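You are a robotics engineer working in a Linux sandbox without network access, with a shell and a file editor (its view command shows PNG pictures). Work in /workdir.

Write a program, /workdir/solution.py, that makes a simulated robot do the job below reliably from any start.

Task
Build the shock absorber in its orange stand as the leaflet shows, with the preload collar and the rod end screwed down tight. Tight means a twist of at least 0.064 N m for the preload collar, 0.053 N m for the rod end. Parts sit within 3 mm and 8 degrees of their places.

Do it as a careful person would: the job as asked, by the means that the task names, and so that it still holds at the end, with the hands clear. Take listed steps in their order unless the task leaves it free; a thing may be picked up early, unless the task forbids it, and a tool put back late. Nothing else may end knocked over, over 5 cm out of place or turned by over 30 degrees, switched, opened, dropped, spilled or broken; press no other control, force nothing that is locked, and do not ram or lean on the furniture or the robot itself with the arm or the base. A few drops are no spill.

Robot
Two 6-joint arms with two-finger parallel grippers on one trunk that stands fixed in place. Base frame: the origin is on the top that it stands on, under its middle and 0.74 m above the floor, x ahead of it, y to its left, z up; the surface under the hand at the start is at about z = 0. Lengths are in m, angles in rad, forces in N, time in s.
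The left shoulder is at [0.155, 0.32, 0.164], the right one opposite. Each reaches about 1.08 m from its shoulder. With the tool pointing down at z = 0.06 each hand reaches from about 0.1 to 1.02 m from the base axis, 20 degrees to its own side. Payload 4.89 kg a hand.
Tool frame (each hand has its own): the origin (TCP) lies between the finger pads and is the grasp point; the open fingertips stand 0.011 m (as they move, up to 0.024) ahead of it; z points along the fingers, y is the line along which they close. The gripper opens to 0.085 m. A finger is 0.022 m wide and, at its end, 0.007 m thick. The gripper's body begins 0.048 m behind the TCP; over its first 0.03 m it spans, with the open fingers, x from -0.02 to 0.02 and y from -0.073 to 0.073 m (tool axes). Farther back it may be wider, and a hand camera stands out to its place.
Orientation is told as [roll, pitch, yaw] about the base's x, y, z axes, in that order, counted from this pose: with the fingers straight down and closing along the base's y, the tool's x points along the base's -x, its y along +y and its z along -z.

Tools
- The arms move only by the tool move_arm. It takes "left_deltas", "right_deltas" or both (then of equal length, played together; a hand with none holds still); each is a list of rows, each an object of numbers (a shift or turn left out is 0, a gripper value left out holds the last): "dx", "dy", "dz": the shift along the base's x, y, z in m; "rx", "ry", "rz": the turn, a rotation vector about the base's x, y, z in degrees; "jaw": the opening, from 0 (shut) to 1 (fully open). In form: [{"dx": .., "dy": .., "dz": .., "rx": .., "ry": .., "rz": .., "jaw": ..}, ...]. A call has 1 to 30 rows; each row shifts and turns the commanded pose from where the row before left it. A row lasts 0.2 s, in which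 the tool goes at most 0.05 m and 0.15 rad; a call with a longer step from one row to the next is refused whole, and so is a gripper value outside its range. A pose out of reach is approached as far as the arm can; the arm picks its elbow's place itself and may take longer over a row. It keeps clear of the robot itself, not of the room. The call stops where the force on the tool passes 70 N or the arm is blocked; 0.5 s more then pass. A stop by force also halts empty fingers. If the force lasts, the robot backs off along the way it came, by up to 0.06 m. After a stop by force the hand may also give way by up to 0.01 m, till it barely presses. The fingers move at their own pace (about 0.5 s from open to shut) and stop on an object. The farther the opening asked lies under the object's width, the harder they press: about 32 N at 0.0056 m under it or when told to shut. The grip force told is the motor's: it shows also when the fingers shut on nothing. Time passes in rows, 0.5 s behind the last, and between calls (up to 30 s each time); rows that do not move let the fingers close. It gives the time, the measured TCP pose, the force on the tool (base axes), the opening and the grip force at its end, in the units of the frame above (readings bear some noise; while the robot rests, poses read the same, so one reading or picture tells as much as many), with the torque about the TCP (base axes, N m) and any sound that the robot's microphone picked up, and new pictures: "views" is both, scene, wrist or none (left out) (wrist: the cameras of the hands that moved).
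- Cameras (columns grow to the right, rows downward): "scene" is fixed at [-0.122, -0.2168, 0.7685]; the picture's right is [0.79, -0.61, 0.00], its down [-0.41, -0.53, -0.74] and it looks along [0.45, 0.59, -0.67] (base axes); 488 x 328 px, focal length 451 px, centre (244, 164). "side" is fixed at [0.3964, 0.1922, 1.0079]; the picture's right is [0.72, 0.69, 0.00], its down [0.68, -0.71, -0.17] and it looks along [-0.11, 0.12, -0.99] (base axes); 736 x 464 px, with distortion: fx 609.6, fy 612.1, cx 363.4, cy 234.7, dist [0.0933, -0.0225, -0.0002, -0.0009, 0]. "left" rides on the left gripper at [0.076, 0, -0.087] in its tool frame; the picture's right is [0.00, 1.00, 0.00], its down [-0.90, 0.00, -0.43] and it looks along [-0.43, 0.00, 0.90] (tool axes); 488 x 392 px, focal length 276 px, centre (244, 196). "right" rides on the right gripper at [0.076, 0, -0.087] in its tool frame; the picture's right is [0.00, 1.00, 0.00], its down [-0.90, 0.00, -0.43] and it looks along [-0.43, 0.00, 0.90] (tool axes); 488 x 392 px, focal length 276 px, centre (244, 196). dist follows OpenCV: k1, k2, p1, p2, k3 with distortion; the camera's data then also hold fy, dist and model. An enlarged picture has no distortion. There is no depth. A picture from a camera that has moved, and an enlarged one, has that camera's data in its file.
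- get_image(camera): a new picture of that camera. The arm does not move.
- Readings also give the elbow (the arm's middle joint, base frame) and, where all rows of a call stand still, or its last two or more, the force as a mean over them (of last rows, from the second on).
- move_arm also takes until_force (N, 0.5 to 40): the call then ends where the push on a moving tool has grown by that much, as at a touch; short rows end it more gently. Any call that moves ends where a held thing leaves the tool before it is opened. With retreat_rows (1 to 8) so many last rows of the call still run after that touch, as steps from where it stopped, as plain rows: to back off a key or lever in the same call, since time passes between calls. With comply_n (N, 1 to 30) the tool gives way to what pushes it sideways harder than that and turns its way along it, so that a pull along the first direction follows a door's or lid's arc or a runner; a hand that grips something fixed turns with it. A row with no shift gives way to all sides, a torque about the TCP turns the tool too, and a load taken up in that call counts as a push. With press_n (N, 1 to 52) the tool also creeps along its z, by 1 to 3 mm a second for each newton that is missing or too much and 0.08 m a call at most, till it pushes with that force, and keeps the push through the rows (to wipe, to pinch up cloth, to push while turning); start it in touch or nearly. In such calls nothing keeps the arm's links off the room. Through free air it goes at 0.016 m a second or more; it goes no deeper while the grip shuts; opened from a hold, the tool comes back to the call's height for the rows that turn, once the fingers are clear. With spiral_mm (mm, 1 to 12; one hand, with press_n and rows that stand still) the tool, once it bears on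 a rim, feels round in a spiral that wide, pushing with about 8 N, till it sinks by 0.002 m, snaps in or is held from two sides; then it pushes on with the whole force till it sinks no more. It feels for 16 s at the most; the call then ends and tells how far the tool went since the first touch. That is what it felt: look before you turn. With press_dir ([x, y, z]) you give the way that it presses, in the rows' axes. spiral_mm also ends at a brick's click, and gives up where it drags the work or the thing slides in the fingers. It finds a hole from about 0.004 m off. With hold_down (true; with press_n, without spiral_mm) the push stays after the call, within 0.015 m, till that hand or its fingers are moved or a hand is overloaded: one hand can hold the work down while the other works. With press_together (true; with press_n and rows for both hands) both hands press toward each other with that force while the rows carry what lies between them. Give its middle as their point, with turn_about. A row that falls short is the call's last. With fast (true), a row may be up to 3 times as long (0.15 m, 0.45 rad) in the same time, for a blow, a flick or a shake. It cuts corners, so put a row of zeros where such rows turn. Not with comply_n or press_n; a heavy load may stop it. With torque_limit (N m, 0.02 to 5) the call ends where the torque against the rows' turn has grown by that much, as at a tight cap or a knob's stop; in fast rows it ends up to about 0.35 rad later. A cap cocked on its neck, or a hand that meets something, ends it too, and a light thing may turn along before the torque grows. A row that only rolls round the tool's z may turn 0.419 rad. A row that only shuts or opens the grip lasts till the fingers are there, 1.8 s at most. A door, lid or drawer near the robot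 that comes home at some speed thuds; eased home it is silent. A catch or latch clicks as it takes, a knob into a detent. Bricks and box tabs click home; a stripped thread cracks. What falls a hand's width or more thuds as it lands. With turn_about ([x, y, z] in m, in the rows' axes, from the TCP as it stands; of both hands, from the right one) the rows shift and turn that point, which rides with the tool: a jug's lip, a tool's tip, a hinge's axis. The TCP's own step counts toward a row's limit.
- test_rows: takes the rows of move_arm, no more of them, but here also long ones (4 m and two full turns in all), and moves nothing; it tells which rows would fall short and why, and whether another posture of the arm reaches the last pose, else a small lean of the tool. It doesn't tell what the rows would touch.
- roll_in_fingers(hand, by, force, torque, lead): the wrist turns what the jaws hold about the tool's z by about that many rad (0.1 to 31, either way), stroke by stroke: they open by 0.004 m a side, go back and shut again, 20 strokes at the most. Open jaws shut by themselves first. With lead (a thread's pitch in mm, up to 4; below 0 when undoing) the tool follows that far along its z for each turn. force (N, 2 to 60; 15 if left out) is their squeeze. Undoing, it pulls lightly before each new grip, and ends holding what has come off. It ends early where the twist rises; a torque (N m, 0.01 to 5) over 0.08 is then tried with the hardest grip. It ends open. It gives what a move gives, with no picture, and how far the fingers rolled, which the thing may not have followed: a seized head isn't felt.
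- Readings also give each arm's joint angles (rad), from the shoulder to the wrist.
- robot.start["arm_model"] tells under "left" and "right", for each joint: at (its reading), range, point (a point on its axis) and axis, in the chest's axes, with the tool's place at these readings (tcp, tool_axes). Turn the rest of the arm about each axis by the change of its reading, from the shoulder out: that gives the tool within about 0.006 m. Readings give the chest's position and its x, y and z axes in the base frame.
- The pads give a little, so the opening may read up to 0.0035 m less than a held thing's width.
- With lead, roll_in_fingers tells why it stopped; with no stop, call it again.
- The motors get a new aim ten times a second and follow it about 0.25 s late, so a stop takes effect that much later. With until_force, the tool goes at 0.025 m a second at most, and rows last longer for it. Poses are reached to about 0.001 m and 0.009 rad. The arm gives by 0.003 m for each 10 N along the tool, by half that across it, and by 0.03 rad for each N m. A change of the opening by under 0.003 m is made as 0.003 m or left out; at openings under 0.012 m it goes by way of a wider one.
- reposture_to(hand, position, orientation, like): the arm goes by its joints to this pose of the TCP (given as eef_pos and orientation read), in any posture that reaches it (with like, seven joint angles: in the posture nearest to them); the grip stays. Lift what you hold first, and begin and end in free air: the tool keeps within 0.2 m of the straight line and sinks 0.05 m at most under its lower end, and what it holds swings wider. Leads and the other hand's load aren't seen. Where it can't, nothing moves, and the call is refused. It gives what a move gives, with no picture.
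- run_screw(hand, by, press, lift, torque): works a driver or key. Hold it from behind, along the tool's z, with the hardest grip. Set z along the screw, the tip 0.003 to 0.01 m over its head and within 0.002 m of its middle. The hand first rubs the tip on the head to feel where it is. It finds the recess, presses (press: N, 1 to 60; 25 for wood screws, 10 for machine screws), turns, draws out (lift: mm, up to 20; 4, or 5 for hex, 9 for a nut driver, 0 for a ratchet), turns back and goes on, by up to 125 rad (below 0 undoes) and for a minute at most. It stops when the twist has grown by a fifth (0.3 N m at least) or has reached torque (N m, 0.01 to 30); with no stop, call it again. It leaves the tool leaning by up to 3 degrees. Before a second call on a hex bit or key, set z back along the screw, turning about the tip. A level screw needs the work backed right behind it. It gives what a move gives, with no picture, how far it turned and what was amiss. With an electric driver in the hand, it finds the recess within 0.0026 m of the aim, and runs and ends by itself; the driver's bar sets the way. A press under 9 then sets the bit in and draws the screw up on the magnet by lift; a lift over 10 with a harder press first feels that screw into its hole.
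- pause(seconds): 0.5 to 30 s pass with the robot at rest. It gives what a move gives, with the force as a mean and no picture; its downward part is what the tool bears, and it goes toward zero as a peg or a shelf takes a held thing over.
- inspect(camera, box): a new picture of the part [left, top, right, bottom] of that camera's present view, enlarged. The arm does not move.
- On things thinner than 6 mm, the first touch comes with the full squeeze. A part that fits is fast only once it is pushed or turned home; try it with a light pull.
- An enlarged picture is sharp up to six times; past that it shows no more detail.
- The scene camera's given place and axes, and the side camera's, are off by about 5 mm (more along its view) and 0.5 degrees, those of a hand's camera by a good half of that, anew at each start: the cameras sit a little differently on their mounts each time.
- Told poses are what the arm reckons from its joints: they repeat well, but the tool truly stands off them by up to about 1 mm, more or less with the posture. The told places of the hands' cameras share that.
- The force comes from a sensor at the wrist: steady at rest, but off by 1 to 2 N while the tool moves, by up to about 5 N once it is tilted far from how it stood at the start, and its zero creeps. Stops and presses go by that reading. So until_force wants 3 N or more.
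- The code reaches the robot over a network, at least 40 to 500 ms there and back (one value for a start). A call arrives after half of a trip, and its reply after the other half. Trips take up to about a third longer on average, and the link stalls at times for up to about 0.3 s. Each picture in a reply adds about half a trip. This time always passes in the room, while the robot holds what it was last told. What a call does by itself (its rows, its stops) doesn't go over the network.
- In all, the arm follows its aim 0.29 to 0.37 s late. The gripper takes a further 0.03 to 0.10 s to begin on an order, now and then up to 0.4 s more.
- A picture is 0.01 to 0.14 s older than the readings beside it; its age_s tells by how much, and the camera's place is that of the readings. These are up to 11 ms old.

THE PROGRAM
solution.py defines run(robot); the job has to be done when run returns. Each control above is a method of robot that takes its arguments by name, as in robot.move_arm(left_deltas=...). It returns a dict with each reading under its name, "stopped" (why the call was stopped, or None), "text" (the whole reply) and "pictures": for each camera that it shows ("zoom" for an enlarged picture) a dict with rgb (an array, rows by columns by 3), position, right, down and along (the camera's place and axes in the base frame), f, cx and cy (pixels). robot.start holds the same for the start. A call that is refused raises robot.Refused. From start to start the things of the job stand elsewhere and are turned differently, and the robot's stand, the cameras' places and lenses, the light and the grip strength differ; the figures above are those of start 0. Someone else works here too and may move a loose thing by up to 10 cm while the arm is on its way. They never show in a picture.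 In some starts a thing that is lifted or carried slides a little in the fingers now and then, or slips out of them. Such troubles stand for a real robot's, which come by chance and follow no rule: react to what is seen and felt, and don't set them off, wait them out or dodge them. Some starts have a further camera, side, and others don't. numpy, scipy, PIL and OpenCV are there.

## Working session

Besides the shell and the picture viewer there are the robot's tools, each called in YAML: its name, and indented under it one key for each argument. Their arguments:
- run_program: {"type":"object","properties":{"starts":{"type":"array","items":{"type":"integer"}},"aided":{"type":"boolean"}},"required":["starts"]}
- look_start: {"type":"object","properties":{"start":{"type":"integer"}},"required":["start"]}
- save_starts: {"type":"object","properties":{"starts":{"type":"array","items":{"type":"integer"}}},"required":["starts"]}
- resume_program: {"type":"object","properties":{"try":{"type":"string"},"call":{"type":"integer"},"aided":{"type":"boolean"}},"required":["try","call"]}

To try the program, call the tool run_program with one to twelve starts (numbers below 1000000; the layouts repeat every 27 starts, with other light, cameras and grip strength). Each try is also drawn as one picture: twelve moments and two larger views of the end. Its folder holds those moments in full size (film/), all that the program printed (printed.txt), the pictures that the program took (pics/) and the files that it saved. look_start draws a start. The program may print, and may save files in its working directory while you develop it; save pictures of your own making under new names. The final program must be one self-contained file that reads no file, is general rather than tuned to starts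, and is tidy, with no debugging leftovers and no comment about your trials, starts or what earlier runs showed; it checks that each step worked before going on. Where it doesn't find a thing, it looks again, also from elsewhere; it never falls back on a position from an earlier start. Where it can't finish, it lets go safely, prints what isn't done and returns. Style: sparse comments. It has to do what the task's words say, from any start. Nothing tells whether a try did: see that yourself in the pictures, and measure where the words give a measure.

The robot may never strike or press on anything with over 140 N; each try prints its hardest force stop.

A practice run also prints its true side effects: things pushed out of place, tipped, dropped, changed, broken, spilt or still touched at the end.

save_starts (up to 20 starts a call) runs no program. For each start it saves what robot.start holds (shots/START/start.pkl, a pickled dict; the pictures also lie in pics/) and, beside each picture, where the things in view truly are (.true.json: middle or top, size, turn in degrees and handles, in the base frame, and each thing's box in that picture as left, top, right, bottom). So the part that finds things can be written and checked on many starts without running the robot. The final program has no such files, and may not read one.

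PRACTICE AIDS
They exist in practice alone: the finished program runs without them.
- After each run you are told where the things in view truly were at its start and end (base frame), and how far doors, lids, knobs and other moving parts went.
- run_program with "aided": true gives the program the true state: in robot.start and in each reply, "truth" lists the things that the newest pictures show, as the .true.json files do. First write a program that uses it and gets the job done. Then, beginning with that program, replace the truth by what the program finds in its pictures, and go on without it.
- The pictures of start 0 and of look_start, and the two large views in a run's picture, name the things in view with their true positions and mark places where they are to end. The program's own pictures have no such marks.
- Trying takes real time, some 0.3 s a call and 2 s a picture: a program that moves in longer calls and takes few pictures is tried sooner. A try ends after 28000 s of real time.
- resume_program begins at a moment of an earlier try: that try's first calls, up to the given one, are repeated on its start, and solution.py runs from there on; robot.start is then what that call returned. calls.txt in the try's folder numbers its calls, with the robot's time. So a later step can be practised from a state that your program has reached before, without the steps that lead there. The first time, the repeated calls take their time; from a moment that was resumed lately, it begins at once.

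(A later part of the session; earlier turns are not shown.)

```bash
cd /workdir; cat > summ.py <<'E'
import json,glob,os,pickle
for s in sorted(int(x) for x in os.listdir('shots')):
    st=pickle.load(open(f'shots/{s}/start.pkl','rb'))
    th={}
    for f in glob.glob(f'shots/{s}/pics/*.true.json'):
        for t in json.load(open(f))['things']:
            th[(t['name'],tuple(t['centre']))]=t
    print('==',s,list(st['pictures']),st['left_eef_pos'],st['right_eef_pos'],st['left_orientation'],st['chest position'])
    for k in sorted(th):
        t=th[k]
        if t['name'] in('skate bearing',): continue
        print('   %-16s'%t['name'],t['centre'],t['size'],t['yaw'],t['tilt'],t['foot_top_z'])
E
python3 summ.py | head -330
```

```text
== 0 ['scene', 'right', 'left', 'side'] [0.4322, 0.5884, 0.2948] [0.3829, 0.0641, 0.3296] [0.0, 0.0, 0.0] [0.0001, -0.0, 0.1642]
   bearing rack     [0.205, -0.13, 0.009] [0.122, 0.08, 0.017] -90.0 0 [0.0, 0.017]
   bump stop        [0.159, 0.261, 0.007] [0.013, 0.013, 0.013] -45.0 0 [0.0, 0.013]
   gearbox cover    [0.325, -0.128, 0.016] [0.144, 0.058, 0.033] -87.0 0 [0.0, 0.033]
   leaflet          [0.545, 0.451, 0.133] [0.42, 0.193, 0.265] -84.0 0 [0.0, 0.265]
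   long spring      [0.368, 0.243, 0.023] [0.027, 0.027, 0.046] 59.0 0 [0.0, 0.046]
   peg stand        [0.31, 0.13, 0.009] [0.04, 0.04, 0.017] -90.0 0 [0.0, 0.017]
   preload collar   [0.2, 0.343, 0.006] [0.03, 0.03, 0.012] -35.0 0 [0.0, 0.013]
   rod end          [0.389, 0.289, 0.005] [0.012, 0.01, 0.027] 120.0 95 [-0.002, 0.011]
   shock body       [0.25, 0.32, 0.075] [0.024, 0.024, 0.121] -90.0 0 [0.014, 0.135]
   short spring     [0.317, 0.192, 0.009] [0.027, 0.027, 0.018] -175.0 0 [0.0, 0.018]
   spring coupler   [0.089, 0.308, 0.007] [0.028, 0.028, 0.013] 67.0 0 [0.0, 0.013]
   spring seat      [0.329, 0.316, 0.006] [0.028, 0.028, 0.012] -58.0 0 [0.0, 0.012]
== 1 ['scene', 'right', 'left', 'side'] [0.4668, 0.5078, 0.365] [0.3848, 0.0532, 0.2961] [0.0, 0.0, 0.0] [-0.0, 0.0, 0.1641]
   bearing rack     [0.205, -0.18, 0.009] [0.122, 0.08, 0.017] -90.0 0 [0.0, 0.017]
   bump stop        [0.094, 0.249, 0.007] [0.013, 0.013, 0.013] -74.0 0 [0.0, 0.013]
   gearbox cover    [0.325, -0.178, 0.016] [0.144, 0.058, 0.033] -87.0 0 [0.0, 0.033]
   leaflet          [0.53, 0.405, 0.133] [0.42, 0.193, 0.265] -89.0 0 [0.0, 0.265]
   long spring      [0.376, 0.332, 0.023] [0.027, 0.027, 0.046] 156.0 0 [0.0, 0.046]
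   peg stand        [0.31, 0.08, 0.009] [0.04, 0.04, 0.017] -90.0 0 [0.0, 0.017]
   preload collar   [0.245, 0.111, 0.006] [0.03, 0.03, 0.012] 142.0 0 [0.0, 0.013]
   rod end          [0.306, 0.353, 0.005] [0.012, 0.01, 0.027] 64.0 95 [-0.002, 0.011]
   shock body       [0.25, 0.27, 0.075] [0.024, 0.024, 0.121] -90.0 0 [0.014, 0.135]
   short spring     [0.204, 0.198, 0.009] [0.027, 0.027, 0.018] -9.0 0 [0.0, 0.018]
   spring coupler   [0.191, 0.343, 0.007] [0.028, 0.028, 0.013] 35.0 0 [0.0, 0.013]
   spring seat      [0.172, 0.046, 0.006] [0.028, 0.028, 0.012] -1.0 0 [0.0, 0.012]
== 2 ['scene', 'right', 'left', 'side'] [0.5537, -0.0894, 0.29] [0.4515, -0.5789, 0.2998] [0.0, 0.0, 0.0] [0.0001, -0.0, 0.1639]
   bearing rack     [0.255, -0.58, 0.009] [0.122, 0.08, 0.017] -90.0 0 [0.0, 0.017]
   bump stop        [0.243, -0.208, 0.007] [0.013, 0.013, 0.013] 27.0 0 [0.0, 0.013]
   gearbox cover    [0.375, -0.578, 0.016] [0.144, 0.058, 0.033] -87.0 0 [0.0, 0.033]
   leaflet          [0.595, -0.08, 0.133] [0.42, 0.193, 0.265] -98.0 0 [0.0, 0.265]
   leaflet          [0.619, -0.82, 0.133] [0.42, 0.193, 0.265] -90.0 0 [0.0, 0.265]
   long spring      [0.261, 0.084, 0.023] [0.027, 0.027, 0.046] 160.0 0 [0.0, 0.046]
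   peg stand        [0.36, -0.32, 0.009] [0.04, 0.04, 0.017] -90.0 0 [0.0, 0.017]
   preload collar   [0.358, -0.157, 0.006] [0.03, 0.03, 0.012] -23.0 0 [0.0, 0.013]
   rod end          [0.306, -0.282, 0.005] [0.012, 0.01, 0.027] -32.0 95 [-0.002, 0.011]
   shock body       [0.3, -0.13, 0.075] [0.024, 0.024, 0.121] -90.0 0 [0.014, 0.135]
   short spring     [0.412, -0.295, 0.009] [0.027, 0.027, 0.018] -180.0 0 [0.0, 0.018]
   spring coupler   [0.21, -0.1, 0.007] [0.028, 0.028, 0.013] 160.0 0 [0.0, 0.013]
   spring seat      [0.094, -0.065, 0.006] [0.028, 0.028, 0.012] 105.0 0 [0.0, 0.012]
== 3 ['scene', 'right', 'left', 'side'] [0.2787, 0.7595, 0.3755] [0.467, 0.0871, 0.3318] [0.0, 0.002, -0.002] [0.0, -0.0, 0.1638]
   bump stop        [0.271, 0.219, 0.007] [0.013, 0.013, 0.013] 48.0 0 [0.0, 0.013]
   gearbox cover    [0.375, -0.178, 0.016] [0.144, 0.058, 0.033] -87.0 0 [0.0, 0.033]
   long spring      [0.186, 0.126, 0.023] [0.027, 0.027, 0.046] -132.0 0 [0.0, 0.046]
   peg stand        [0.36, 0.08, 0.009] [0.04, 0.04, 0.017] -90.0 0 [0.0, 0.017]
   preload collar   [0.297, 0.474, 0.006] [0.03, 0.03, 0.012] -66.0 0 [0.0, 0.013]
   rod end          [0.256, 0.35, 0.005] [0.012, 0.01, 0.027] 48.0 95 [-0.002, 0.011]
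   shock body       [0.3, 0.27, 0.075] [0.024, 0.024, 0.121] -90.0 0 [0.014, 0.135]
   short spring     [0.374, 0.23, 0.009] [0.027, 0.027, 0.018] -121.0 0 [0.0, 0.018]
   spring coupler   [0.452, 0.263, 0.007] [0.028, 0.028, 0.013] 108.0 0 [0.0, 0.013]
   spring seat      [0.415, 0.083, 0.006] [0.028, 0.028, 0.012] 102.0 0 [0.0, 0.012]
== 4 ['scene', 'right', 'left', 'side'] [0.5599, 0.0338, 0.3402] [0.5752, -0.4531, 0.3921] [0.0, 0.0, 0.0] [-0.0, 0.0, 0.1641]
   bump stop        [0.32, 0.027, 0.007] [0.013, 0.013, 0.013] 12.0 0 [0.0, 0.013]
   gearbox cover    [0.375, -0.478, 0.016] [0.144, 0.058, 0.033] -87.0 0 [0.0, 0.033]
   leaflet          [0.619, -0.72, 0.133] [0.42, 0.193, 0.265] -90.0 0 [0.0, 0.265]
   leaflet          [0.627, 0.112, 0.133] [0.42, 0.193, 0.265] -90.0 0 [0.0, 0.265]
   long spring      [0.454, -0.064, 0.023] [0.027, 0.027, 0.046] 18.0 0 [0.0, 0.046]
   preload collar   [0.23, -0.006, 0.006] [0.03, 0.03, 0.012] 78.0 0 [0.0, 0.013]
   rod end          [0.214, -0.117, 0.005] [0.012, 0.01, 0.027] -66.0 95 [-0.002, 0.011]
   shock body       [0.3, -0.03, 0.075] [0.024, 0.024, 0.121] -90.0 0 [0.014, 0.135]
   short spring     [0.288, -0.125, 0.009] [0.027, 0.027, 0.018] 17.0 0 [0.0, 0.018]
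   spring coupler   [0.297, 0.099, 0.007] [0.028, 0.028, 0.013] 158.0 0 [0.0, 0.013]
   spring seat      [0.494, -0.273, 0.006] [0.028, 0.028, 0.012] 164.0 0 [0.0, 0.012]
== 5 ['scene', 'right', 'left', 'side'] [0.1696, 0.6831, 0.2981] [0.3839, 0.0577, 0.363] [0.0, 0.0, 0.0] [0.0001, -0.0001, 0.1641]
   bearing rack     [0.205, -0.08, 0.009] [0.122, 0.08, 0.017] -90.0 0 [0.0, 0.017]
   bump stop        [0.21, 0.363, 0.007] [0.013, 0.013, 0.013] -67.0 0 [0.0, 0.013]
   gearbox cover    [0.325, -0.078, 0.016] [0.144, 0.058, 0.033] -87.0 0 [0.0, 0.033]
   long spring      [0.237, 0.447, 0.023] [0.027, 0.027, 0.046] -147.0 0 [0.0, 0.046]
   peg stand        [0.31, 0.18, 0.009] [0.04, 0.04, 0.017] -90.0 0 [0.0, 0.017]
   preload collar   [0.254, 0.306, 0.006] [0.03, 0.03, 0.012] -152.0 0 [0.0, 0.013]
   rod end          [0.149, 0.065, 0.005] [0.012, 0.01, 0.027] 171.0 95 [-0.002, 0.011]
   shock body       [0.25, 0.37, 0.075] [0.024, 0.024, 0.121] -90.0 0 [0.014, 0.135]
   short spring     [0.437, 0.194, 0.009] [0.027, 0.027, 0.018] -42.0 0 [0.0, 0.018]
   spring coupler   [0.189, 0.322, 0.007] [0.028, 0.028, 0.013] 16.0 0 [0.0, 0.013]
   spring seat      [0.274, 0.545, 0.006] [0.028, 0.028, 0.012] 47.0 0 [0.0, 0.012]
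== 6 ['scene', 'right', 'left', 'side'] [0.4292, 0.5147, 0.298] [0.4658, 0.0904, 0.3219] [0.0, 0.0, 0.0] [0.0001, 0.0002, 0.1641]
   bump stop        [0.161, 0.077, 0.007] [0.013, 0.013, 0.013] 71.0 0 [0.0, 0.013]
   gearbox cover    [0.325, -0.128, 0.016] [0.144, 0.058, 0.033] -87.0 0 [0.0, 0.033]
   leaflet          [0.509, 0.389, 0.133] [0.42, 0.193, 0.265] -89.0 0 [0.0, 0.265]
   long spring      [0.197, 0.552, 0.023] [0.027, 0.027, 0.046] 142.0 0 [0.0, 0.046]
   peg stand        [0.31, 0.13, 0.009] [0.04, 0.04, 0.017] -90.0 0 [0.0, 0.017]
   preload collar   [0.255, 0.206, 0.006] [0.03, 0.03, 0.012] -15.0 0 [0.0, 0.013]
   rod end          [0.185, 0.388, 0.005] [0.012, 0.01, 0.027] 34.0 95 [-0.002, 0.011]
   shock body       [0.25, 0.32, 0.075] [0.024, 0.024, 0.121] -90.0 0 [0.014, 0.135]
   short spring     [0.061, 0.169, 0.009] [0.027, 0.027, 0.018] 35.0 0 [0.0, 0.018]
   spring coupler   [0.259, 0.463, 0.007] [0.028, 0.028, 0.013] 87.0 0 [0.0, 0.013]
   spring seat      [0.17, 0.262, 0.006] [0.028, 0.028, 0.012] 119.0 0 [0.0, 0.012]
== 7 ['scene', 'right', 'left', 'side'] [0.5069, 0.3702, 0.2944] [0.5391, -0.1553, 0.3421] [0.0, 0.002, 0.0] [0.0002, -0.0, 0.1639]
   bump stop        [0.215, -0.095, 0.007] [0.013, 0.013, 0.013] 143.0 0 [0.0, 0.013]
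   gearbox cover    [0.375, -0.228, 0.016] [0.144, 0.058, 0.033] -87.0 0 [0.0, 0.033]
   leaflet          [0.569, 0.371, 0.133] [0.42, 0.193, 0.265] -90.0 0 [0.0, 0.265]
   leaflet          [0.619, -0.47, 0.133] [0.42, 0.193, 0.265] -90.0 0 [0.0, 0.265]
   long spring      [0.263, 0.315, 0.023] [0.027, 0.027, 0.046] -133.0 0 [0.0, 0.046]
   peg stand        [0.36, 0.03, 0.009] [0.04, 0.04, 0.017] -90.0 0 [0.0, 0.017]
   preload collar   [0.268, -0.005, 0.006] [0.03, 0.03, 0.012] -16.0 0 [0.0, 0.013]
   rod end          [0.387, 0.165, 0.005] [0.012, 0.01, 0.027] 155.0 95 [-0.002, 0.011]
   shock body       [0.3, 0.22, 0.075] [0.024, 0.024, 0.121] -90.0 0 [0.014, 0.135]
   short spring     [0.358, 0.087, 0.009] [0.027, 0.027, 0.018] -164.0 0 [0.0, 0.018]
   spring coupler   [0.177, 0.311, 0.007] [0.028, 0.028, 0.013] -123.0 0 [0.0, 0.013]
   spring seat      [0.315, -0.059, 0.006] [0.028, 0.028, 0.012] -30.0 0 [0.0, 0.012]
== 8 ['scene', 'right', 'left', 'side'] [0.3801, 0.4878, 0.3512] [0.4666, 0.0854, 0.322] [0.0, 0.0, 0.0] [0.0001, 0.0, 0.164]
   bump stop        [0.347, 0.435, 0.007] [0.013, 0.013, 0.013] 113.0 0 [0.0, 0.013]
   gearbox cover    [0.325, -0.128, 0.016] [0.144, 0.058, 0.033] -87.0 0 [0.0, 0.033]
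   leaflet          [0.56, 0.359, 0.133] [0.42, 0.193, 0.265] -86.0 0 [0.0, 0.265]
   long spring      [0.158, 0.342, 0.023] [0.027, 0.027, 0.046] 94.0 0 [0.0, 0.046]
   peg stand        [0.31, 0.13, 0.009] [0.04, 0.04, 0.017] -90.0 0 [0.0, 0.017]
   preload collar   [0.129, 0.177, 0.006] [0.03, 0.03, 0.012] 64.0 0 [0.0, 0.013]
   rod end          [0.411, 0.236, 0.005] [0.012, 0.01, 0.027] 179.0 95 [-0.002, 0.011]
   shock body       [0.25, 0.32, 0.075] [0.024, 0.024, 0.121] -90.0 0 [0.014, 0.135]
   short spring     [0.348, 0.215, 0.009] [0.027, 0.027, 0.018] -26.0 0 [0.0, 0.018]
   spring coupler   [0.234, 0.498, 0.007] [0.028, 0.028, 0.013] 132.0 0 [0.0, 0.013]
   spring seat      [0.303, 0.392, 0.006] [0.028, 0.028, 0.012] -163.0 0 [0.0, 0.012]
== 9 ['scene', 'right', 'left', 'side'] [0.3011, 0.7739, 0.2863] [0.3843, 0.0556, 0.3238] [0.0, -0.002, 0.0] [0.0001, -0.0, 0.164]
   bump stop        [0.27, 0.409, 0.007] [0.013, 0.013, 0.013] 66.0 0 [0.0, 0.013]
   gearbox cover    [0.325, -0.228, 0.016] [0.144, 0.058, 0.033] -87.0 0 [0.0, 0.033]
   leaflet          [0.459, 0.379, 0.133] [0.42, 0.193, 0.265] -97.0 0 [0.0, 0.265]
   long spring      [0.24, 0.327, 0.023] [0.027, 0.027, 0.046] -89.0 0 [0.0, 0.046]
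   peg stand        [0.31, 0.03, 0.009] [0.04, 0.04, 0.017] -90.0 0 [0.0, 0.017]
   preload collar   [0.245, 0.142, 0.006] [0.03, 0.03, 0.012] 125.0 0 [0.0, 0.013]
   rod end          [0.146, 0.211, 0.005] [0.012, 0.01, 0.027] -39.0 95 [-0.002, 0.011]
   shock body       [0.25, 0.22, 0.075] [0.024, 0.024, 0.121] -90.0 0 [0.014, 0.135]
   short spring     [0.279, -0.045, 0.009] [0.027, 0.027, 0.018] 43.0 0 [0.0, 0.018]
   spring coupler   [0.241, 0.072, 0.007] [0.028, 0.028, 0.013] 107.0 0 [0.0, 0.013]
   spring seat      [0.419, -0.001, 0.006] [0.028, 0.028, 0.012] -136.0 0 [0.0, 0.012]
== 10 ['scene', 'right', 'left', 'side'] [0.4208, 0.5345, 0.3201] [0.3871, 0.031, 0.3803] [0.0, 0.0, 0.0] [0.0001, -0.0001, 0.164]
   bump stop        [0.385, 0.102, 0.007] [0.013, 0.013, 0.013] -18.0 0 [0.0, 0.013]
   leaflet          [0.613, 0.253, 0.133] [0.42, 0.193, 0.265] -85.0 0 [0.0, 0.265]
   long spring      [0.32, 0.253, 0.023] [0.027, 0.027, 0.046] 123.0 0 [0.0, 0.046]
   peg stand        [0.36, -0.02, 0.009] [0.04, 0.04, 0.017] -90.0 0 [0.0, 0.017]
   preload collar   [0.246, 0.198, 0.006] [0.03, 0.03, 0.012] -141.0 0 [0.0, 0.013]
   rod end          [0.177, 0.265, 0.005] [0.012, 0.01, 0.027] 15.0 95 [-0.002, 0.011]
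   shock body       [0.3, 0.17, 0.075] [0.024, 0.024, 0.121] -90.0 0 [0.014, 0.135]
   short spring     [0.149, 0.066, 0.009] [0.027, 0.027, 0.018] -27.0 0 [0.0, 0.018]
   spring coupler   [0.413, 0.206, 0.007] [0.028, 0.028, 0.013] 133.0 0 [0.0, 0.013]
   spring seat      [0.17, 0.148, 0.006] [0.028, 0.028, 0.012] -174.0 0 [0.0, 0.012]
== 11 ['scene', 'right', 'left', 'side'] [0.2973, 0.7709, 0.3802] [0.4737, 0.0368, 0.2886] [0.0, 0.0, 0.0] [0.0001, -0.0, 0.1642]
   bearing rack     [0.255, -0.18, 0.009] [0.122, 0.08, 0.017] -90.0 0 [0.0, 0.017]
   gearbox cover    [0.375, -0.178, 0.016] [0.144, 0.058, 0.033] -87.0 0 [0.0, 0.033]
   leaflet          [0.615, 0.379, 0.133] [0.42, 0.193, 0.265] -93.0 0 [0.0, 0.265]
   long spring      [0.415, 0.341, 0.023] [0.027, 0.027, 0.046] 126.0 0 [0.0, 0.046]
   peg stand        [0.36, 0.08, 0.009] [0.04, 0.04, 0.017] -90.0 0 [0.0, 0.017]
   preload collar   [0.441, 0.239, 0.006] [0.03, 0.03, 0.012] -164.0 0 [0.0, 0.013]
   rod end          [0.151, 0.196, 0.005] [0.012, 0.01, 0.027] 10.0 95 [-0.002, 0.011]
   shock body       [0.3, 0.27, 0.075] [0.024, 0.024, 0.121] -90.0 0 [0.014, 0.135]
   short spring     [0.227, 0.273, 0.009] [0.027, 0.027, 0.018] -97.0 0 [0.0, 0.018]
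   spring coupler   [0.26, 0.135, 0.007] [0.028, 0.028, 0.013] -51.0 0 [0.0, 0.013]
   spring seat      [0.262, 0.35, 0.006] [0.028, 0.028, 0.012] -73.0 0 [0.0, 0.012]
== 12 ['scene', 'right', 'left', 'side'] [0.2989, 0.7727, 0.3448] [0.5593, 0.0428, 0.3023] [0.0, 0.0, 0.0] [0.0001, -0.0001, 0.1639]
   bump stop        [0.226, 0.461, 0.007] [0.013, 0.013, 0.013] 163.0 0 [0.0, 0.013]
   gearbox cover    [0.375, -0.178, 0.016] [0.144, 0.058, 0.033] -87.0 0 [0.0, 0.033]
   leaflet          [0.593, 0.409, 0.133] [0.42, 0.193, 0.265] -91.0 0 [0.0, 0.265]
   long spring      [0.382, 0.401, 0.023] [0.027, 0.027, 0.046] 82.0 0 [0.0, 0.046]
   peg stand        [0.36, 0.08, 0.009] [0.04, 0.04, 0.017] -90.0 0 [0.0, 0.017]
   preload collar   [0.363, 0.175, 0.006] [0.03, 0.03, 0.012] 114.0 0 [0.0, 0.013]
   rod end          [0.349, -0.023, 0.005] [0.012, 0.01, 0.027] 81.0 95 [-0.002, 0.011]
   shock body       [0.3, 0.27, 0.075] [0.024, 0.024, 0.121] -90.0 0 [0.014, 0.135]
   short spring     [0.227, 0.208, 0.009] [0.027, 0.027, 0.018] -21.0 0 [0.0, 0.018]
   spring coupler   [0.379, 0.352, 0.007] [0.028, 0.028, 0.013] -154.0 0 [0.0, 0.013]
   spring seat      [0.411, 0.234, 0.006] [0.028, 0.028, 0.012] 78.0 0 [0.0, 0.012]
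== 13 ['scene', 'right', 'left', 'side'] [0.4293, 0.6596, 0.3001] [0.3819, 0.0687, 0.2912] [0.0, 0.0, 0.0] [-0.0001, -0.0001, 0.1641]
   bump stop        [0.348, -0.028, 0.007] [0.013, 0.013, 0.013] -76.0 0 [0.0, 0.013]
   gearbox cover    [0.325, -0.228, 0.016] [0.144, 0.058, 0.033] -87.0 0 [0.0, 0.033]
   leaflet          [0.526, 0.393, 0.133] [0.42, 0.193, 0.265] -88.0 0 [0.0, 0.265]
   long spring      [0.137, 0.079, 0.023] [0.027, 0.027, 0.046] -168.0 0 [0.0, 0.046]
   peg stand        [0.31, 0.03, 0.009] [0.04, 0.04, 0.017] -90.0 0 [0.0, 0.017]
   preload collar   [0.37, 0.253, 0.006] [0.03, 0.03, 0.012] 168.0 0 [0.0, 0.013]
   rod end          [0.239, 0.262, 0.01] [0.012, 0.01, 0.027] 20.0 90 [0.005, 0.015]
   shock body       [0.25, 0.22, 0.075] [0.024, 0.024, 0.121] -90.0 0 [0.014, 0.135]
   short spring     [0.088, -0.049, 0.009] [0.027, 0.027, 0.018] -168.0 0 [0.0, 0.018]
   spring coupler   [0.246, 0.141, 0.007] [0.028, 0.028, 0.013] -67.0 0 [0.0, 0.013]
   spring seat      [0.165, 0.218, 0.006] [0.028, 0.028, 0.012] -135.0 0 [0.0, 0.012]
== 14 ['scene', 'right', 'left', 'side'] [0.4748, -0.0009, 0.2914] [0.3601, -0.4733, 0.3767] [0.0, 0.0, 0.0] [-0.0001, 0.0001, 0.164]
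   bearing rack     [0.255, -0.58, 0.009] [0.122, 0.08, 0.017] -90.0 0 [0.0, 0.017]
   bump stop        [0.263, -0.165, 0.007] [0.013, 0.013, 0.013] -80.0 0 [0.0, 0.013]
   gearbox cover    [0.375, -0.578, 0.016] [0.144, 0.058, 0.033] -87.0 0 [0.0, 0.033]
   leaflet          [0.569, -0.139, 0.133] [0.42, 0.193, 0.265] -106.0 0 [0.0, 0.265]
   long spring      [0.101, -0.186, 0.023] [0.027, 0.027, 0.046] -158.0 0 [0.0, 0.046]
   preload collar   [0.158, -0.031, 0.006] [0.03, 0.03, 0.012] -155.0 0 [0.0, 0.013]
   rod end          [0.241, -0.132, 0.005] [0.012, 0.01, 0.027] 86.0 95 [-0.002, 0.011]
   shock body       [0.3, -0.13, 0.075] [0.024, 0.024, 0.121] -90.0 0 [0.014, 0.135]
   short spring     [0.402, -0.402, 0.009] [0.027, 0.027, 0.018] 79.0 0 [0.0, 0.018]
   spring coupler   [0.356, -0.1, 0.007] [0.028, 0.028, 0.013] 110.0 0 [0.0, 0.013]
   spring seat      [0.343, 0.091, 0.006] [0.028, 0.028, 0.012] 137.0 0 [0.0, 0.012]
== 15 ['scene', 'right', 'left', 'side'] [0.4191, 0.4777, 0.304] [0.385, 0.051, 0.3835] [0.0, 0.0, 0.0] [-0.0003, -0.0, 0.1641]
   bump stop        [0.165, 0.25, 0.007] [0.013, 0.013, 0.013] 80.0 0 [0.0, 0.013]
   gearbox cover    [0.325, -0.128, 0.016] [0.144, 0.058, 0.033] -87.0 0 [0.0, 0.033]
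   leaflet          [0.561, 0.386, 0.133] [0.42, 0.193, 0.265] -91.0 0 [0.0, 0.265]
   long spring      [0.422, 0.457, 0.023] [0.027, 0.027, 0.046] 160.0 0 [0.0, 0.046]
   peg stand        [0.31, 0.13, 0.009] [0.04, 0.04, 0.017] -90.0 0 [0.0, 0.017]
   preload collar   [0.255, 0.476, 0.006] [0.03, 0.03, 0.012] 28.0 0 [0.0, 0.013]
   rod end          [0.278, 0.058, 0.005] [0.012, 0.01, 0.027] 3.0 95 [-0.002, 0.011]
   shock body       [0.25, 0.32, 0.075] [0.024, 0.024, 0.121] -90.0 0 [0.014, 0.135]
   short spring     [0.373, 0.183, 0.009] [0.027, 0.027, 0.018] 115.0 0 [0.0, 0.018]
   spring coupler   [0.203, 0.414, 0.007] [0.028, 0.028, 0.013] 5.0 0 [0.0, 0.013]
   spring seat      [0.332, 0.262, 0.006] [0.028, 0.028, 0.012] -39.0 0 [0.0, 0.012]
== 16 ['scene', 'right', 'left', 'side'] [0.3867, 0.4516, 0.3625] [0.3825, 0.0669, 0.388] [0.0, 0.0, 0.0] [-0.0001, 0.0, 0.1642]
   bump stop        [0.117, 0.158, 0.007] [0.013, 0.013, 0.013] -30.0 0 [0.0, 0.013]
   gearbox cover    [0.325, -0.128, 0.016] [0.144, 0.058, 0.033] -87.0 0 [0.0, 0.033]
   leaflet          [0.54, 0.431, 0.133] [0.42, 0.193, 0.265] -94.0 0 [0.0, 0.265]
   long spring      [0.215, 0.262, 0.023] [0.027, 0.027, 0.046] 73.0 0 [0.0, 0.046]
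   peg stand        [0.31, 0.13, 0.009] [0.04, 0.04, 0.017] -90.0 0 [0.0, 0.017]
   preload collar   [0.297, 0.454, 0.006] [0.03, 0.03, 0.012] 152.0 0 [0.0, 0.013]
   rod end          [0.312, 0.374, 0.005] [0.012, 0.01, 0.027] 78.0 95 [-0.002, 0.011]
   shock body       [0.25, 0.32, 0.075] [0.024, 0.024, 0.121] -90.0 0 [0.014, 0.135]
   short spring     [0.233, 0.209, 0.009] [0.027, 0.027, 0.018] -142.0 0 [0.0, 0.018]
   spring coupler   [0.171, 0.176, 0.007] [0.028, 0.028, 0.013] -15.0 0 [0.0, 0.013]
   spring seat      [0.208, 0.434, 0.006] [0.028, 0.028, 0.012] 71.0 0 [0.0, 0.012]
== 17 ['scene', 'right', 'left', 'side'] [0.4118, 0.44, 0.3924] [0.3884, 0.0092, 0.378] [0.0, 0.0, 0.0] [0.0, -0.0001, 0.1641]
   bump stop        [0.29, 0.344, 0.007] [0.013, 0.013, 0.013] -129.0 0 [0.0, 0.013]
   gearbox cover    [0.325, -0.128, 0.016] [0.144, 0.058, 0.033] -87.0 0 [0.0, 0.033]
   leaflet          [0.547, 0.45, 0.133] [0.42, 0.193, 0.265] -91.0 0 [0.0, 0.265]
   long spring      [0.238, 0.379, 0.023] [0.027, 0.027, 0.046] -126.0 0 [0.0, 0.046]
   peg stand        [0.31, 0.13, 0.009] [0.04, 0.04, 0.017] -90.0 0 [0.0, 0.017]
   preload collar   [0.354, 0.348, 0.006] [0.03, 0.03, 0.012] 24.0 0 [0.0, 0.013]
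   rod end          [0.201, 0.105, 0.005] [0.012, 0.01, 0.027] 149.0 95 [-0.002, 0.011]
   shock body       [0.25, 0.32, 0.075] [0.024, 0.024, 0.121] -90.0 0 [0.014, 0.135]
   short spring     [0.108, 0.139, 0.009] [0.027, 0.027, 0.018] -93.0 0 [0.0, 0.018]
   spring coupler   [0.355, 0.477, 0.007] [0.028, 0.028, 0.013] 9.0 0 [0.0, 0.013]
   spring seat      [0.28, 0.195, 0.006] [0.028, 0.028, 0.012] -103.0 0 [0.0, 0.012]
== 18 ['scene', 'right', 'left', 'side'] [0.3873, -0.0219, 0.3786] [0.5195, -0.4819, 0.3625] [-0.002, 0.0, -0.003] [-0.0002, -0.0002, 0.1638]
   bump stop        [0.33, 0.047, 0.007] [0.013, 0.013, 0.013] -139.0 0 [0.0, 0.013]
   gearbox cover    [0.375, -0.578, 0.016] [0.144, 0.058, 0.033] -87.0 0 [0.0, 0.033]
   leaflet          [0.618, 0.044, 0.133] [0.42, 0.193, 0.265] -93.0 0 [0.0, 0.265]
   leaflet          [0.619, -0.82, 0.133] [0.42, 0.193, 0.265] -90.0 0 [0.0, 0.265]
   long spring      [0.451, -0.238, 0.023] [0.027, 0.027, 0.046] -110.0 0 [0.0, 0.046]
   peg stand        [0.36, -0.32, 0.009] [0.04, 0.04, 0.017] -90.0 0 [0.0, 0.017]
   preload collar   [0.281, -0.256, 0.006] [0.03, 0.03, 0.012] 68.0 0 [0.0, 0.013]
   rod end          [0.393, -0.149, 0.005] [0.012, 0.01, 0.027] 29.0 95 [-0.002, 0.011]
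   shock body       [0.3, -0.13, 0.075] [0.024, 0.024, 0.121] -90.0 0 [0.014, 0.135]
   short spring     [0.194, 0.008, 0.009] [0.027, 0.027, 0.018] 167.0 0 [0.0, 0.018]
   spring coupler   [0.198, -0.14, 0.007] [0.028, 0.028, 0.013] -76.0 0 [0.0, 0.013]
   spring seat      [0.335, -0.404, 0.006] [0.028, 0.028, 0.012] -38.0 0 [0.0, 0.012]
== 19 ['scene', 'right', 'left', 'side'] [0.4805, 0.6348, 0.3908] [0.3818, 0.0699, 0.3962] [0.002, 0.0, 0.0] [0.0001, -0.0001, 0.1641]
   bump stop        [0.363, -0.022, 0.007] [0.013, 0.013, 0.013] 153.0 0 [0.0, 0.013]
   gearbox cover    [0.375, -0.178, 0.016] [0.144, 0.058, 0.033] -87.0 0 [0.0, 0.033]
   leaflet          [0.596, 0.338, 0.133] [0.42, 0.193, 0.265] -98.0 0 [0.0, 0.265]
   long spring      [0.308, 0.347, 0.023] [0.027, 0.027, 0.046] -80.0 0 [0.0, 0.046]
   peg stand        [0.36, 0.08, 0.009] [0.04, 0.04, 0.017] -90.0 0 [0.0, 0.017]
   preload collar   [0.351, 0.227, 0.006] [0.03, 0.03, 0.012] -93.0 0 [0.0, 0.013]
   rod end          [0.338, 0.436, 0.005] [0.012, 0.01, 0.027] -149.0 95 [-0.002, 0.011]
   shock body       [0.3, 0.27, 0.075] [0.024, 0.024, 0.121] -90.0 0 [0.014, 0.135]
   short spring     [0.385, 0.329, 0.009] [0.027, 0.027, 0.018] 66.0 0 [0.0, 0.018]
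   spring coupler   [0.206, 0.142, 0.007] [0.028, 0.028, 0.013] 5.0 0 [0.0, 0.013]
   spring seat      [0.247, 0.262, 0.006] [0.028, 0.028, 0.012] 104.0 0 [0.0, 0.012]
== 20 ['scene', 'right', 'left', 'side'] [0.466, 0.6571, 0.3367] [0.3887, 0.015, 0.3628] [0.0, 0.0, 0.0] [0.0, -0.0, 0.1639]
   bearing rack     [0.205, -0.13, 0.009] [0.122, 0.08, 0.017] -90.0 0 [0.0, 0.017]
   bump stop        [0.234, 0.388, 0.007] [0.013, 0.013, 0.013] -69.0 0 [0.0, 0.013]
   gearbox cover    [0.325, -0.128, 0.016] [0.144, 0.058, 0.033] -87.0 0 [0.0, 0.033]
   leaflet          [0.548, 0.412, 0.133] [0.42, 0.193, 0.265] -90.0 0 [0.0, 0.265]
   long spring      [0.394, 0.417, 0.023] [0.027, 0.027, 0.046] -71.0 0 [0.0, 0.046]
   peg stand        [0.31, 0.13, 0.009] [0.04, 0.04, 0.017] -90.0 0 [0.0, 0.017]
   preload collar   [0.359, 0.295, 0.006] [0.03, 0.03, 0.012] 113.0 0 [0.0, 0.013]
   rod end          [0.259, 0.071, 0.005] [0.012, 0.01, 0.027] -125.0 95 [-0.002, 0.011]
   short spring     [0.206, 0.444, 0.009] [0.027, 0.027, 0.018] 43.0 0 [0.0, 0.018]
   spring coupler   [0.291, 0.389, 0.007] [0.028, 0.028, 0.013] 24.0 0 [0.0, 0.013]
   spring seat      [0.324, 0.204, 0.006] [0.028, 0.028, 0.012] -118.0 0 [0.0, 0.012]
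== 21 ['scene', 'right', 'left', 'side'] [0.5604, 0.0271, 0.3048] [0.4417, -0.5521, 0.3568] [0.0, 0.0, 0.0] [0.0, -0.0002, 0.164]
   bearing rack     [0.255, -0.58, 0.009] [0.122, 0.08, 0.017] -90.0 0 [0.0, 0.017]
   bump stop        [0.387, -0.052, 0.007] [0.013, 0.013, 0.013] 80.0 0 [0.0, 0.013]
   gearbox cover    [0.375, -0.578, 0.016] [0.144, 0.058, 0.033] -87.0 0 [0.0, 0.033]
   leaflet          [0.607, -0.011, 0.133] [0.42, 0.193, 0.265] -95.0 0 [0.0, 0.265]
   long spring      [0.277, 0.071, 0.023] [0.027, 0.027, 0.046] 88.0 0 [0.0, 0.046]
   preload collar   [0.272, -0.281, 0.006] [0.03, 0.03, 0.012] -83.0 0 [0.0, 0.013]
   rod end          [0.355, -0.175, 0.005] [0.012, 0.01, 0.027] -13.0 95 [-0.002, 0.011]
   shock body       [0.3, -0.13, 0.075] [0.024, 0.024, 0.121] -90.0 0 [0.014, 0.135]
   short spring     [0.326, -0.264, 0.009] [0.027, 0.027, 0.018] 126.0 0 [0.0, 0.018]
   spring coupler   [0.428, 0.03, 0.007] [0.028, 0.028, 0.013] -120.0 0 [0.0, 0.013]
   spring seat      [0.185, -0.109, 0.006] [0.028, 0.028, 0.012] -75.0 0 [0.0, 0.012]
== 22 ['scene', 'right', 'left', 'side'] [0.6499, 0.4751, 0.2982] [0.4745, -0.0212, 0.3571] [0.002, 0.002, 0.002] [0.0001, -0.0001, 0.1641]
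   bump stop        [0.237, 0.05, 0.007] [0.013, 0.013, 0.013] 168.0 0 [0.0, 0.013]
   gearbox cover    [0.375, -0.278, 0.016] [0.144, 0.058, 0.033] -87.0 0 [0.0, 0.033]
   leaflet          [0.59, 0.362, 0.133] [0.42, 0.193, 0.265] -92.0 0 [0.0, 0.265]
   long spring      [0.204, 0.35, 0.023] [0.027, 0.027, 0.046] 162.0 0 [0.0, 0.046]
   peg stand        [0.36, -0.02, 0.009] [0.04, 0.04, 0.017] -90.0 0 [0.0, 0.017]
   preload collar   [0.364, 0.153, 0.006] [0.03, 0.03, 0.012] 179.0 0 [0.0, 0.013]
   rod end          [0.192, -0.016, 0.005] [0.012, 0.01, 0.027] 98.0 95 [-0.002, 0.011]
   shock body       [0.3, 0.17, 0.075] [0.024, 0.024, 0.121] -90.0 0 [0.014, 0.135]
   short spring     [0.244, 0.136, 0.009] [0.027, 0.027, 0.018] 18.0 0 [0.0, 0.018]
   spring coupler   [0.23, 0.23, 0.007] [0.028, 0.028, 0.013] -130.0 0 [0.0, 0.013]
   spring seat      [0.442, 0.11, 0.006] [0.028, 0.028, 0.012] -79.0 0 [0.0, 0.012]
== 23 ['scene', 'right', 'left', 'side'] [0.3221, 0.7763, 0.3442] [0.3886, -0.0109, 0.3599] [0.0, 0.0, 0.0] [0.0, 0.0, 0.1642]
   bearing rack     [0.255, -0.18, 0.009] [0.122, 0.08, 0.017] -90.0 0 [0.0, 0.017]
   bump stop        [0.252, 0.254, 0.007] [0.013, 0.013, 0.013] -168.0 0 [0.0, 0.013]
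   gearbox cover    [0.375, -0.178, 0.016] [0.144, 0.058, 0.033] -87.0 0 [0.0, 0.033]
   long spring      [0.185, 0.467, 0.023] [0.027, 0.027, 0.046] 172.0 0 [0.0, 0.046]
   peg stand        [0.36, 0.08, 0.009] [0.04, 0.04, 0.017] -90.0 0 [0.0, 0.017]
   preload collar   [0.352, 0.342, 0.006] [0.03, 0.03, 0.012] -5.0 0 [0.0, 0.013]
   rod end          [0.377, 0.259, 0.005] [0.012, 0.01, 0.027] 42.0 95 [-0.002, 0.011]
   shock body       [0.3, 0.27, 0.075] [0.024, 0.024, 0.121] -90.0 0 [0.014, 0.135]
   short spring     [0.373, -0.01, 0.009] [0.027, 0.027, 0.018] 148.0 0 [0.0, 0.018]
   spring coupler   [0.215, 0.318, 0.007] [0.028, 0.028, 0.013] 168.0 0 [0.0, 0.013]
   spring seat      [0.288, 0.037, 0.006] [0.028, 0.028, 0.012] 113.0 0 [0.0, 0.012]
== 24 ['scene', 'right', 'left', 'side'] [0.4396, 0.5841, 0.3869] [0.475, 0.0152, 0.2959] [0.0, -0.002, 0.0] [-0.0001, 0.0001, 0.164]
   bump stop        [0.164, 0.285, 0.007] [0.013, 0.013, 0.013] -145.0 0 [0.0, 0.013]
   gearbox cover    [0.325, -0.128, 0.016] [0.144, 0.058, 0.033] -87.0 0 [0.0, 0.033]
   leaflet          [0.553, 0.359, 0.133] [0.42, 0.193, 0.265] -83.0 0 [0.0, 0.265]
   leaflet          [0.569, -0.37, 0.133] [0.42, 0.193, 0.265] -90.0 0 [0.0, 0.265]
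   long spring      [0.171, 0.202, 0.023] [0.027, 0.027, 0.046] 77.0 0 [0.0, 0.046]
   peg stand        [0.31, 0.13, 0.009] [0.04, 0.04, 0.017] -90.0 0 [0.0, 0.017]
   preload collar   [0.306, 0.434, 0.006] [0.03, 0.03, 0.012] -103.0 0 [0.0, 0.013]
   rod end          [0.209, 0.259, 0.005] [0.012, 0.01, 0.027] 27.0 95 [-0.002, 0.011]
   shock body       [0.25, 0.32, 0.075] [0.024, 0.024, 0.121] -90.0 0 [0.014, 0.135]
   short spring     [0.215, 0.121, 0.009] [0.027, 0.027, 0.018] 94.0 0 [0.0, 0.018]
   spring coupler   [0.098, 0.244, 0.007] [0.028, 0.028, 0.013] -52.0 0 [0.0, 0.013]
   spring seat      [0.177, 0.333, 0.006] [0.028, 0.028, 0.012] 69.0 0 [0.0, 0.012]
== 25 ['scene', 'right', 'left', 'side'] [0.4986, 0.5494, 0.3641] [0.3857, 0.048, 0.3025] [0.0, 0.0, 0.0] [-0.0002, -0.0001, 0.164]
   bearing rack     [0.205, -0.08, 0.009] [0.122, 0.08, 0.017] -90.0 0 [0.0, 0.017]
   bump stop        [0.378, 0.283, 0.007] [0.013, 0.013, 0.013] -165.0 0 [0.0, 0.013]
   gearbox cover    [0.325, -0.078, 0.016] [0.144, 0.058, 0.033] -87.0 0 [0.0, 0.033]
   leaflet          [0.559, 0.466, 0.133] [0.42, 0.193, 0.265] -91.0 0 [0.0, 0.265]
   long spring      [0.164, 0.303, 0.023] [0.027, 0.027, 0.046] -164.0 0 [0.0, 0.046]
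   peg stand        [0.31, 0.18, 0.009] [0.04, 0.04, 0.017] -90.0 0 [0.0, 0.017]
   preload collar   [0.418, 0.469, 0.006] [0.03, 0.03, 0.012] 68.0 0 [0.0, 0.013]
   rod end          [0.423, 0.215, 0.005] [0.012, 0.01, 0.027] 146.0 95 [-0.002, 0.011]
   shock body       [0.25, 0.37, 0.075] [0.024, 0.024, 0.121] -90.0 0 [0.014, 0.135]
   short spring     [0.247, 0.095, 0.009] [0.027, 0.027, 0.018] 138.0 0 [0.0, 0.018]
   spring coupler   [0.345, 0.5, 0.007] [0.028, 0.028, 0.013] 137.0 0 [0.0, 0.013]
   spring seat      [0.308, 0.091, 0.006] [0.028, 0.028, 0.012] 70.0 0 [0.0, 0.012]
== 26 ['scene', 'right', 'left', 'side'] [0.1729, 0.8133, 0.3472] [0.4722, 0.0449, 0.3894] [0.0, 0.0, 0.003] [-0.0, -0.0001, 0.1641]
   bump stop        [0.338, 0.504, 0.007] [0.013, 0.013, 0.013] 25.0 0 [0.0, 0.013]
   gearbox cover    [0.375, -0.128, 0.016] [0.144, 0.058, 0.033] -87.0 0 [0.0, 0.033]
   long spring      [0.24, 0.285, 0.023] [0.027, 0.027, 0.046] -2.0 0 [0.0, 0.046]
   peg stand        [0.36, 0.13, 0.009] [0.04, 0.04, 0.017] -90.0 0 [0.0, 0.017]
   preload collar   [0.389, 0.348, 0.006] [0.03, 0.03, 0.012] -102.0 0 [0.0, 0.013]
   rod end          [0.325, 0.435, 0.005] [0.012, 0.01, 0.027] 11.0 95 [-0.002, 0.011]
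   short spring     [0.416, 0.28, 0.009] [0.027, 0.027, 0.018] -141.0 0 [0.0, 0.018]
   spring coupler   [0.3, 0.242, 0.007] [0.028, 0.028, 0.013] -29.0 0 [0.0, 0.013]
   spring seat      [0.317, 0.075, 0.006] [0.028, 0.028, 0.012] -82.0 0 [0.0, 0.012]
== 27 ['scene', 'right', 'left', 'side'] [0.3594, 0.5548, 0.2933] [0.3834, 0.0615, 0.3619] [0.0, 0.0, 0.0] [-0.0001, -0.0, 0.164]
   bearing rack     [0.205, -0.13, 0.009] [0.122, 0.08, 0.017] -90.0 0 [0.0, 0.017]Exception ignored on flushing sys.stdout:
BrokenPipeError: [Errno 32] Broken pipe
```

```bash
cd /workdir; cat > solution.py <<'E'
import numpy as np
from PIL import Image
def run(robot):
    def sv(r,n,c='zoom'):
        Image.fromarray(r['pictures'][c]['rgb']).save(n+'.png')
        print(n,{k:(v if k!='rgb' else v.shape) for k,v in r['pictures'][c].items()})
    r=robot.inspect(camera='scene',box=[205,10,400,205]); sv(r,'a0'); print(r['text'])
    r=robot.inspect(camera='scene',box=[215,20,315,110]); sv(r,'a1')
    r=robot.inspect(camera='scene',box=[285,40,385,130]); sv(r,'a2')
    r=robot.inspect(camera='scene',box=[210,70,310,160]); sv(r,'a3')
    r=robot.inspect(camera='scene',box=[275,110,375,200]); sv(r,'a4')
    r=robot.inspect(camera='scene',box=[195,170,275,250]); sv(r,'a5')
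    r=robot.move_arm(left_deltas=[{'dx':-0.02,'dy':-0.02,'dz':0.01}]*7,views='wrist'); print(r['text']); sv(r,'b0','left')
    r=robot.inspect(camera='left',box=[60,150,430,392]); sv(r,'b1')
    r=robot.move_arm(left_deltas=[{'ry':-7}]*4,views='wrist'); print(r['text']); sv(r,'b2','left')
    r=robot.inspect(camera='left',box=[60,60,250,300]); sv(r,'b3')
    r=robot.inspect(camera='left',box=[240,60,430,300]); sv(r,'b4')
    print(r.keys())
E
```

```text
(no output)
```

run_program:
  starts: [0]

```text
start 0: the program ran to its end; ended at 6 s after 11 calls; force stops 0; side effects: none; picture: runs/003_start0/film.png
truly, at the start (base frame, m): short spring middle [0.317, 0.192, 0.009], turned -175.0 degrees; spring coupler middle [0.089, 0.308, 0.007], turned 67.0 degrees; bump stop middle [0.159, 0.261, 0.007], turned -45.0 degrees; long spring middle [0.368, 0.243, 0.023], turned 59.0 degrees; spring seat middle [0.329, 0.316, 0.006], turned -58.0 degrees; preload collar middle [0.2, 0.343, 0.006], turned -35.0 degrees; rod end middle [0.389, 0.289, 0.005], turned 120.0 degrees; leaflet middle [0.545, 0.451, 0.133], turned -84.0 degrees; peg stand middle [0.31, 0.13, 0.009], turned -90.0 degrees; gearbox cover middle [0.325, -0.128, 0.016], turned -87.0 degrees; skate bearing middle [0.226, -0.088, 0.017], turned -90.0 degrees; shock body middle [0.25, 0.32, 0.075], turned -90.0 degrees; skate bearing middle [0.226, -0.13, 0.017], turned -90.0 degrees; skate bearing middle [0.184, -0.088, 0.017], turned -90.0 degrees; skate bearing middle [0.184, -0.13, 0.017], turned -90.0 degrees; bearing rack middle [0.205, -0.13, 0.009], turned -90.0 degrees
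truly, at the end (base frame, m): short spring middle [0.317, 0.192, 0.009], turned -175.0 degrees; bump stop middle [0.159, 0.261, 0.007], turned -45.0 degrees; long spring middle [0.368, 0.243, 0.023], turned 59.0 degrees; spring seat middle [0.329, 0.316, 0.006], turned -58.0 degrees; preload collar middle [0.2, 0.343, 0.006], turned -35.0 degrees; rod end middle [0.389, 0.289, 0.005], turned 120.0 degrees; shock body middle [0.25, 0.32, 0.075], turned -90.0 degrees; peg stand middle [0.31, 0.13, 0.009], turned -90.0 degrees; gearbox cover middle [0.325, -0.128, 0.016], turned -87.0 degrees; leaflet middle [0.545, 0.451, 0.133], turned -84.0 degrees; skate bearing middle [0.226, -0.088, 0.017], turned -90.0 degrees; skate bearing middle [0.226, -0.13, 0.017], turned -90.0 degrees; skate bearing middle [0.184, -0.088, 0.017], turned -90.0 degrees; skate bearing middle [0.184, -0.13, 0.017], turned -90.0 degrees; bearing rack middle [0.205, -0.13, 0.009], turned -90.0 degrees; skate bearing middle [0.226, -0.172, 0.017], turned -90.0 degrees
ts allow a turn about the tool's z of: [2.269, -3.665]
chest position: [0.0001, -0.0, 0.1642]
chest axes: [[1.0, 0.0, 0.0], [0.0, 1.0, 0.0], [0.0, 0.0, 1.0]]
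b0 {'position': array([0.2158, 0.4478, 0.4505]), 'right': array([-3.e-04,  1.e+00,  1.e-04]), 'down': array([9.030e-01, 2.000e-04, 4.296e-01]), 'along': array([ 4.296e-01,  3.000e-04, -9.030e-01]), 'f': 276.0, 'cx': 244.0, 'cy': 196.0, 'age_s': 0.046, 'rgb': (392, 488, 3)}
b1 {'position': array([0.2161, 0.4481, 0.4507]), 'right': array([-2.0e-04,  1.0e+00, -1.5e-03]), 'down': array([9.037e-01, 8.000e-04, 4.283e-01]), 'along': array([ 0.4283, -0.0013, -0.9037]), 'f': 364.1, 'cx': 242.7, 'cy': 133.5, 'age_s': 0.035, 'rgb': (392, 488, 3)}
t: 5.7
left_eef_pos: [0.2922, 0.448, 0.365]
left_orientation: [0.0, -0.288, -0.002]
left_contact_force: [-1.2, -0.7, 1.3]
left_moment: [0.11, -0.12, 0.02]
left_grip_width: 0.0851
left_grasp_force: 0.0
left_joint angles: [-1.11, -0.969, 0.0, 2.065, 1.229, 1.314, -1.094]
left_elbow: [-0.0889, 0.1031, 0.405]
left hand out of reach, approached as far as the arm can: row 3 (row 3: the arm would meet the robot's body; short by 0.0 m and 0.07 rad)
right_eef_pos: [0.3829, 0.0641, 0.3296]
right_orientation: [0.0, 0.0, 0.0]
right_contact_force: [0.5, 0.1, -0.1]
right_moment: [-0.01, 0.08, 0.0]
right_grip_width: 0.0851
right_grasp_force: 0.0
right_joint angles: [0.75, 0.176, 0.0, 1.422, 1.599, 1.571, 0.75]
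right_elbow: [0.11, -0.3638, 0.5819]
left joints allow a turn about the tool's z of: [1.92, -4.014]
chest position: [0.0001, -0.0, 0.1642]
chest axes: [[1.0, 0.0, 0.0], [0.0, 1.0, 0.0], [0.0, 0.0, 1.0]]
b2 {'position': array([0.1941, 0.4477, 0.4256]), 'right': array([ 0.001 ,  1.    , -0.0014]), 'down': array([7.449e-01, 2.000e-04, 6.671e-01]), 'along': array([ 0.6671, -0.0016, -0.7449]), 'f': 276.0, 'cx': 244.0, 'cy': 196.0, 'age_s': 0.035, 'rgb': (392, 488, 3)}
b3 {'position': array([0.1941, 0.4478, 0.4257]), 'right': array([ 8.0e-04,  1.0e+00, -1.8e-03]), 'down': array([7.451e-01, 6.000e-04, 6.670e-01]), 'along': array([ 0.6669, -0.0017, -0.7451]), 'f': 450.9, 'cx': 389.4, 'cy': 222.1, 'age_s': 0.024, 'rgb': (392, 488, 3)}
b4 {'position': array([0.1941, 0.4478, 0.4257]), 'right': array([ 8.0e-04,  1.0e+00, -1.8e-03]), 'down': array([7.453e-01, 6.000e-04, 6.668e-01]), 'along': array([ 0.6668, -0.0017, -0.7453]), 'f': 450.9, 'cx': 95.4, 'cy': 222.1, 'age_s': 0.023, 'rgb': (392, 488, 3)}
dict_keys(['stopped', 'text', '1.63 times; it has an f, cx and cy of its own', 'pictures'])
```

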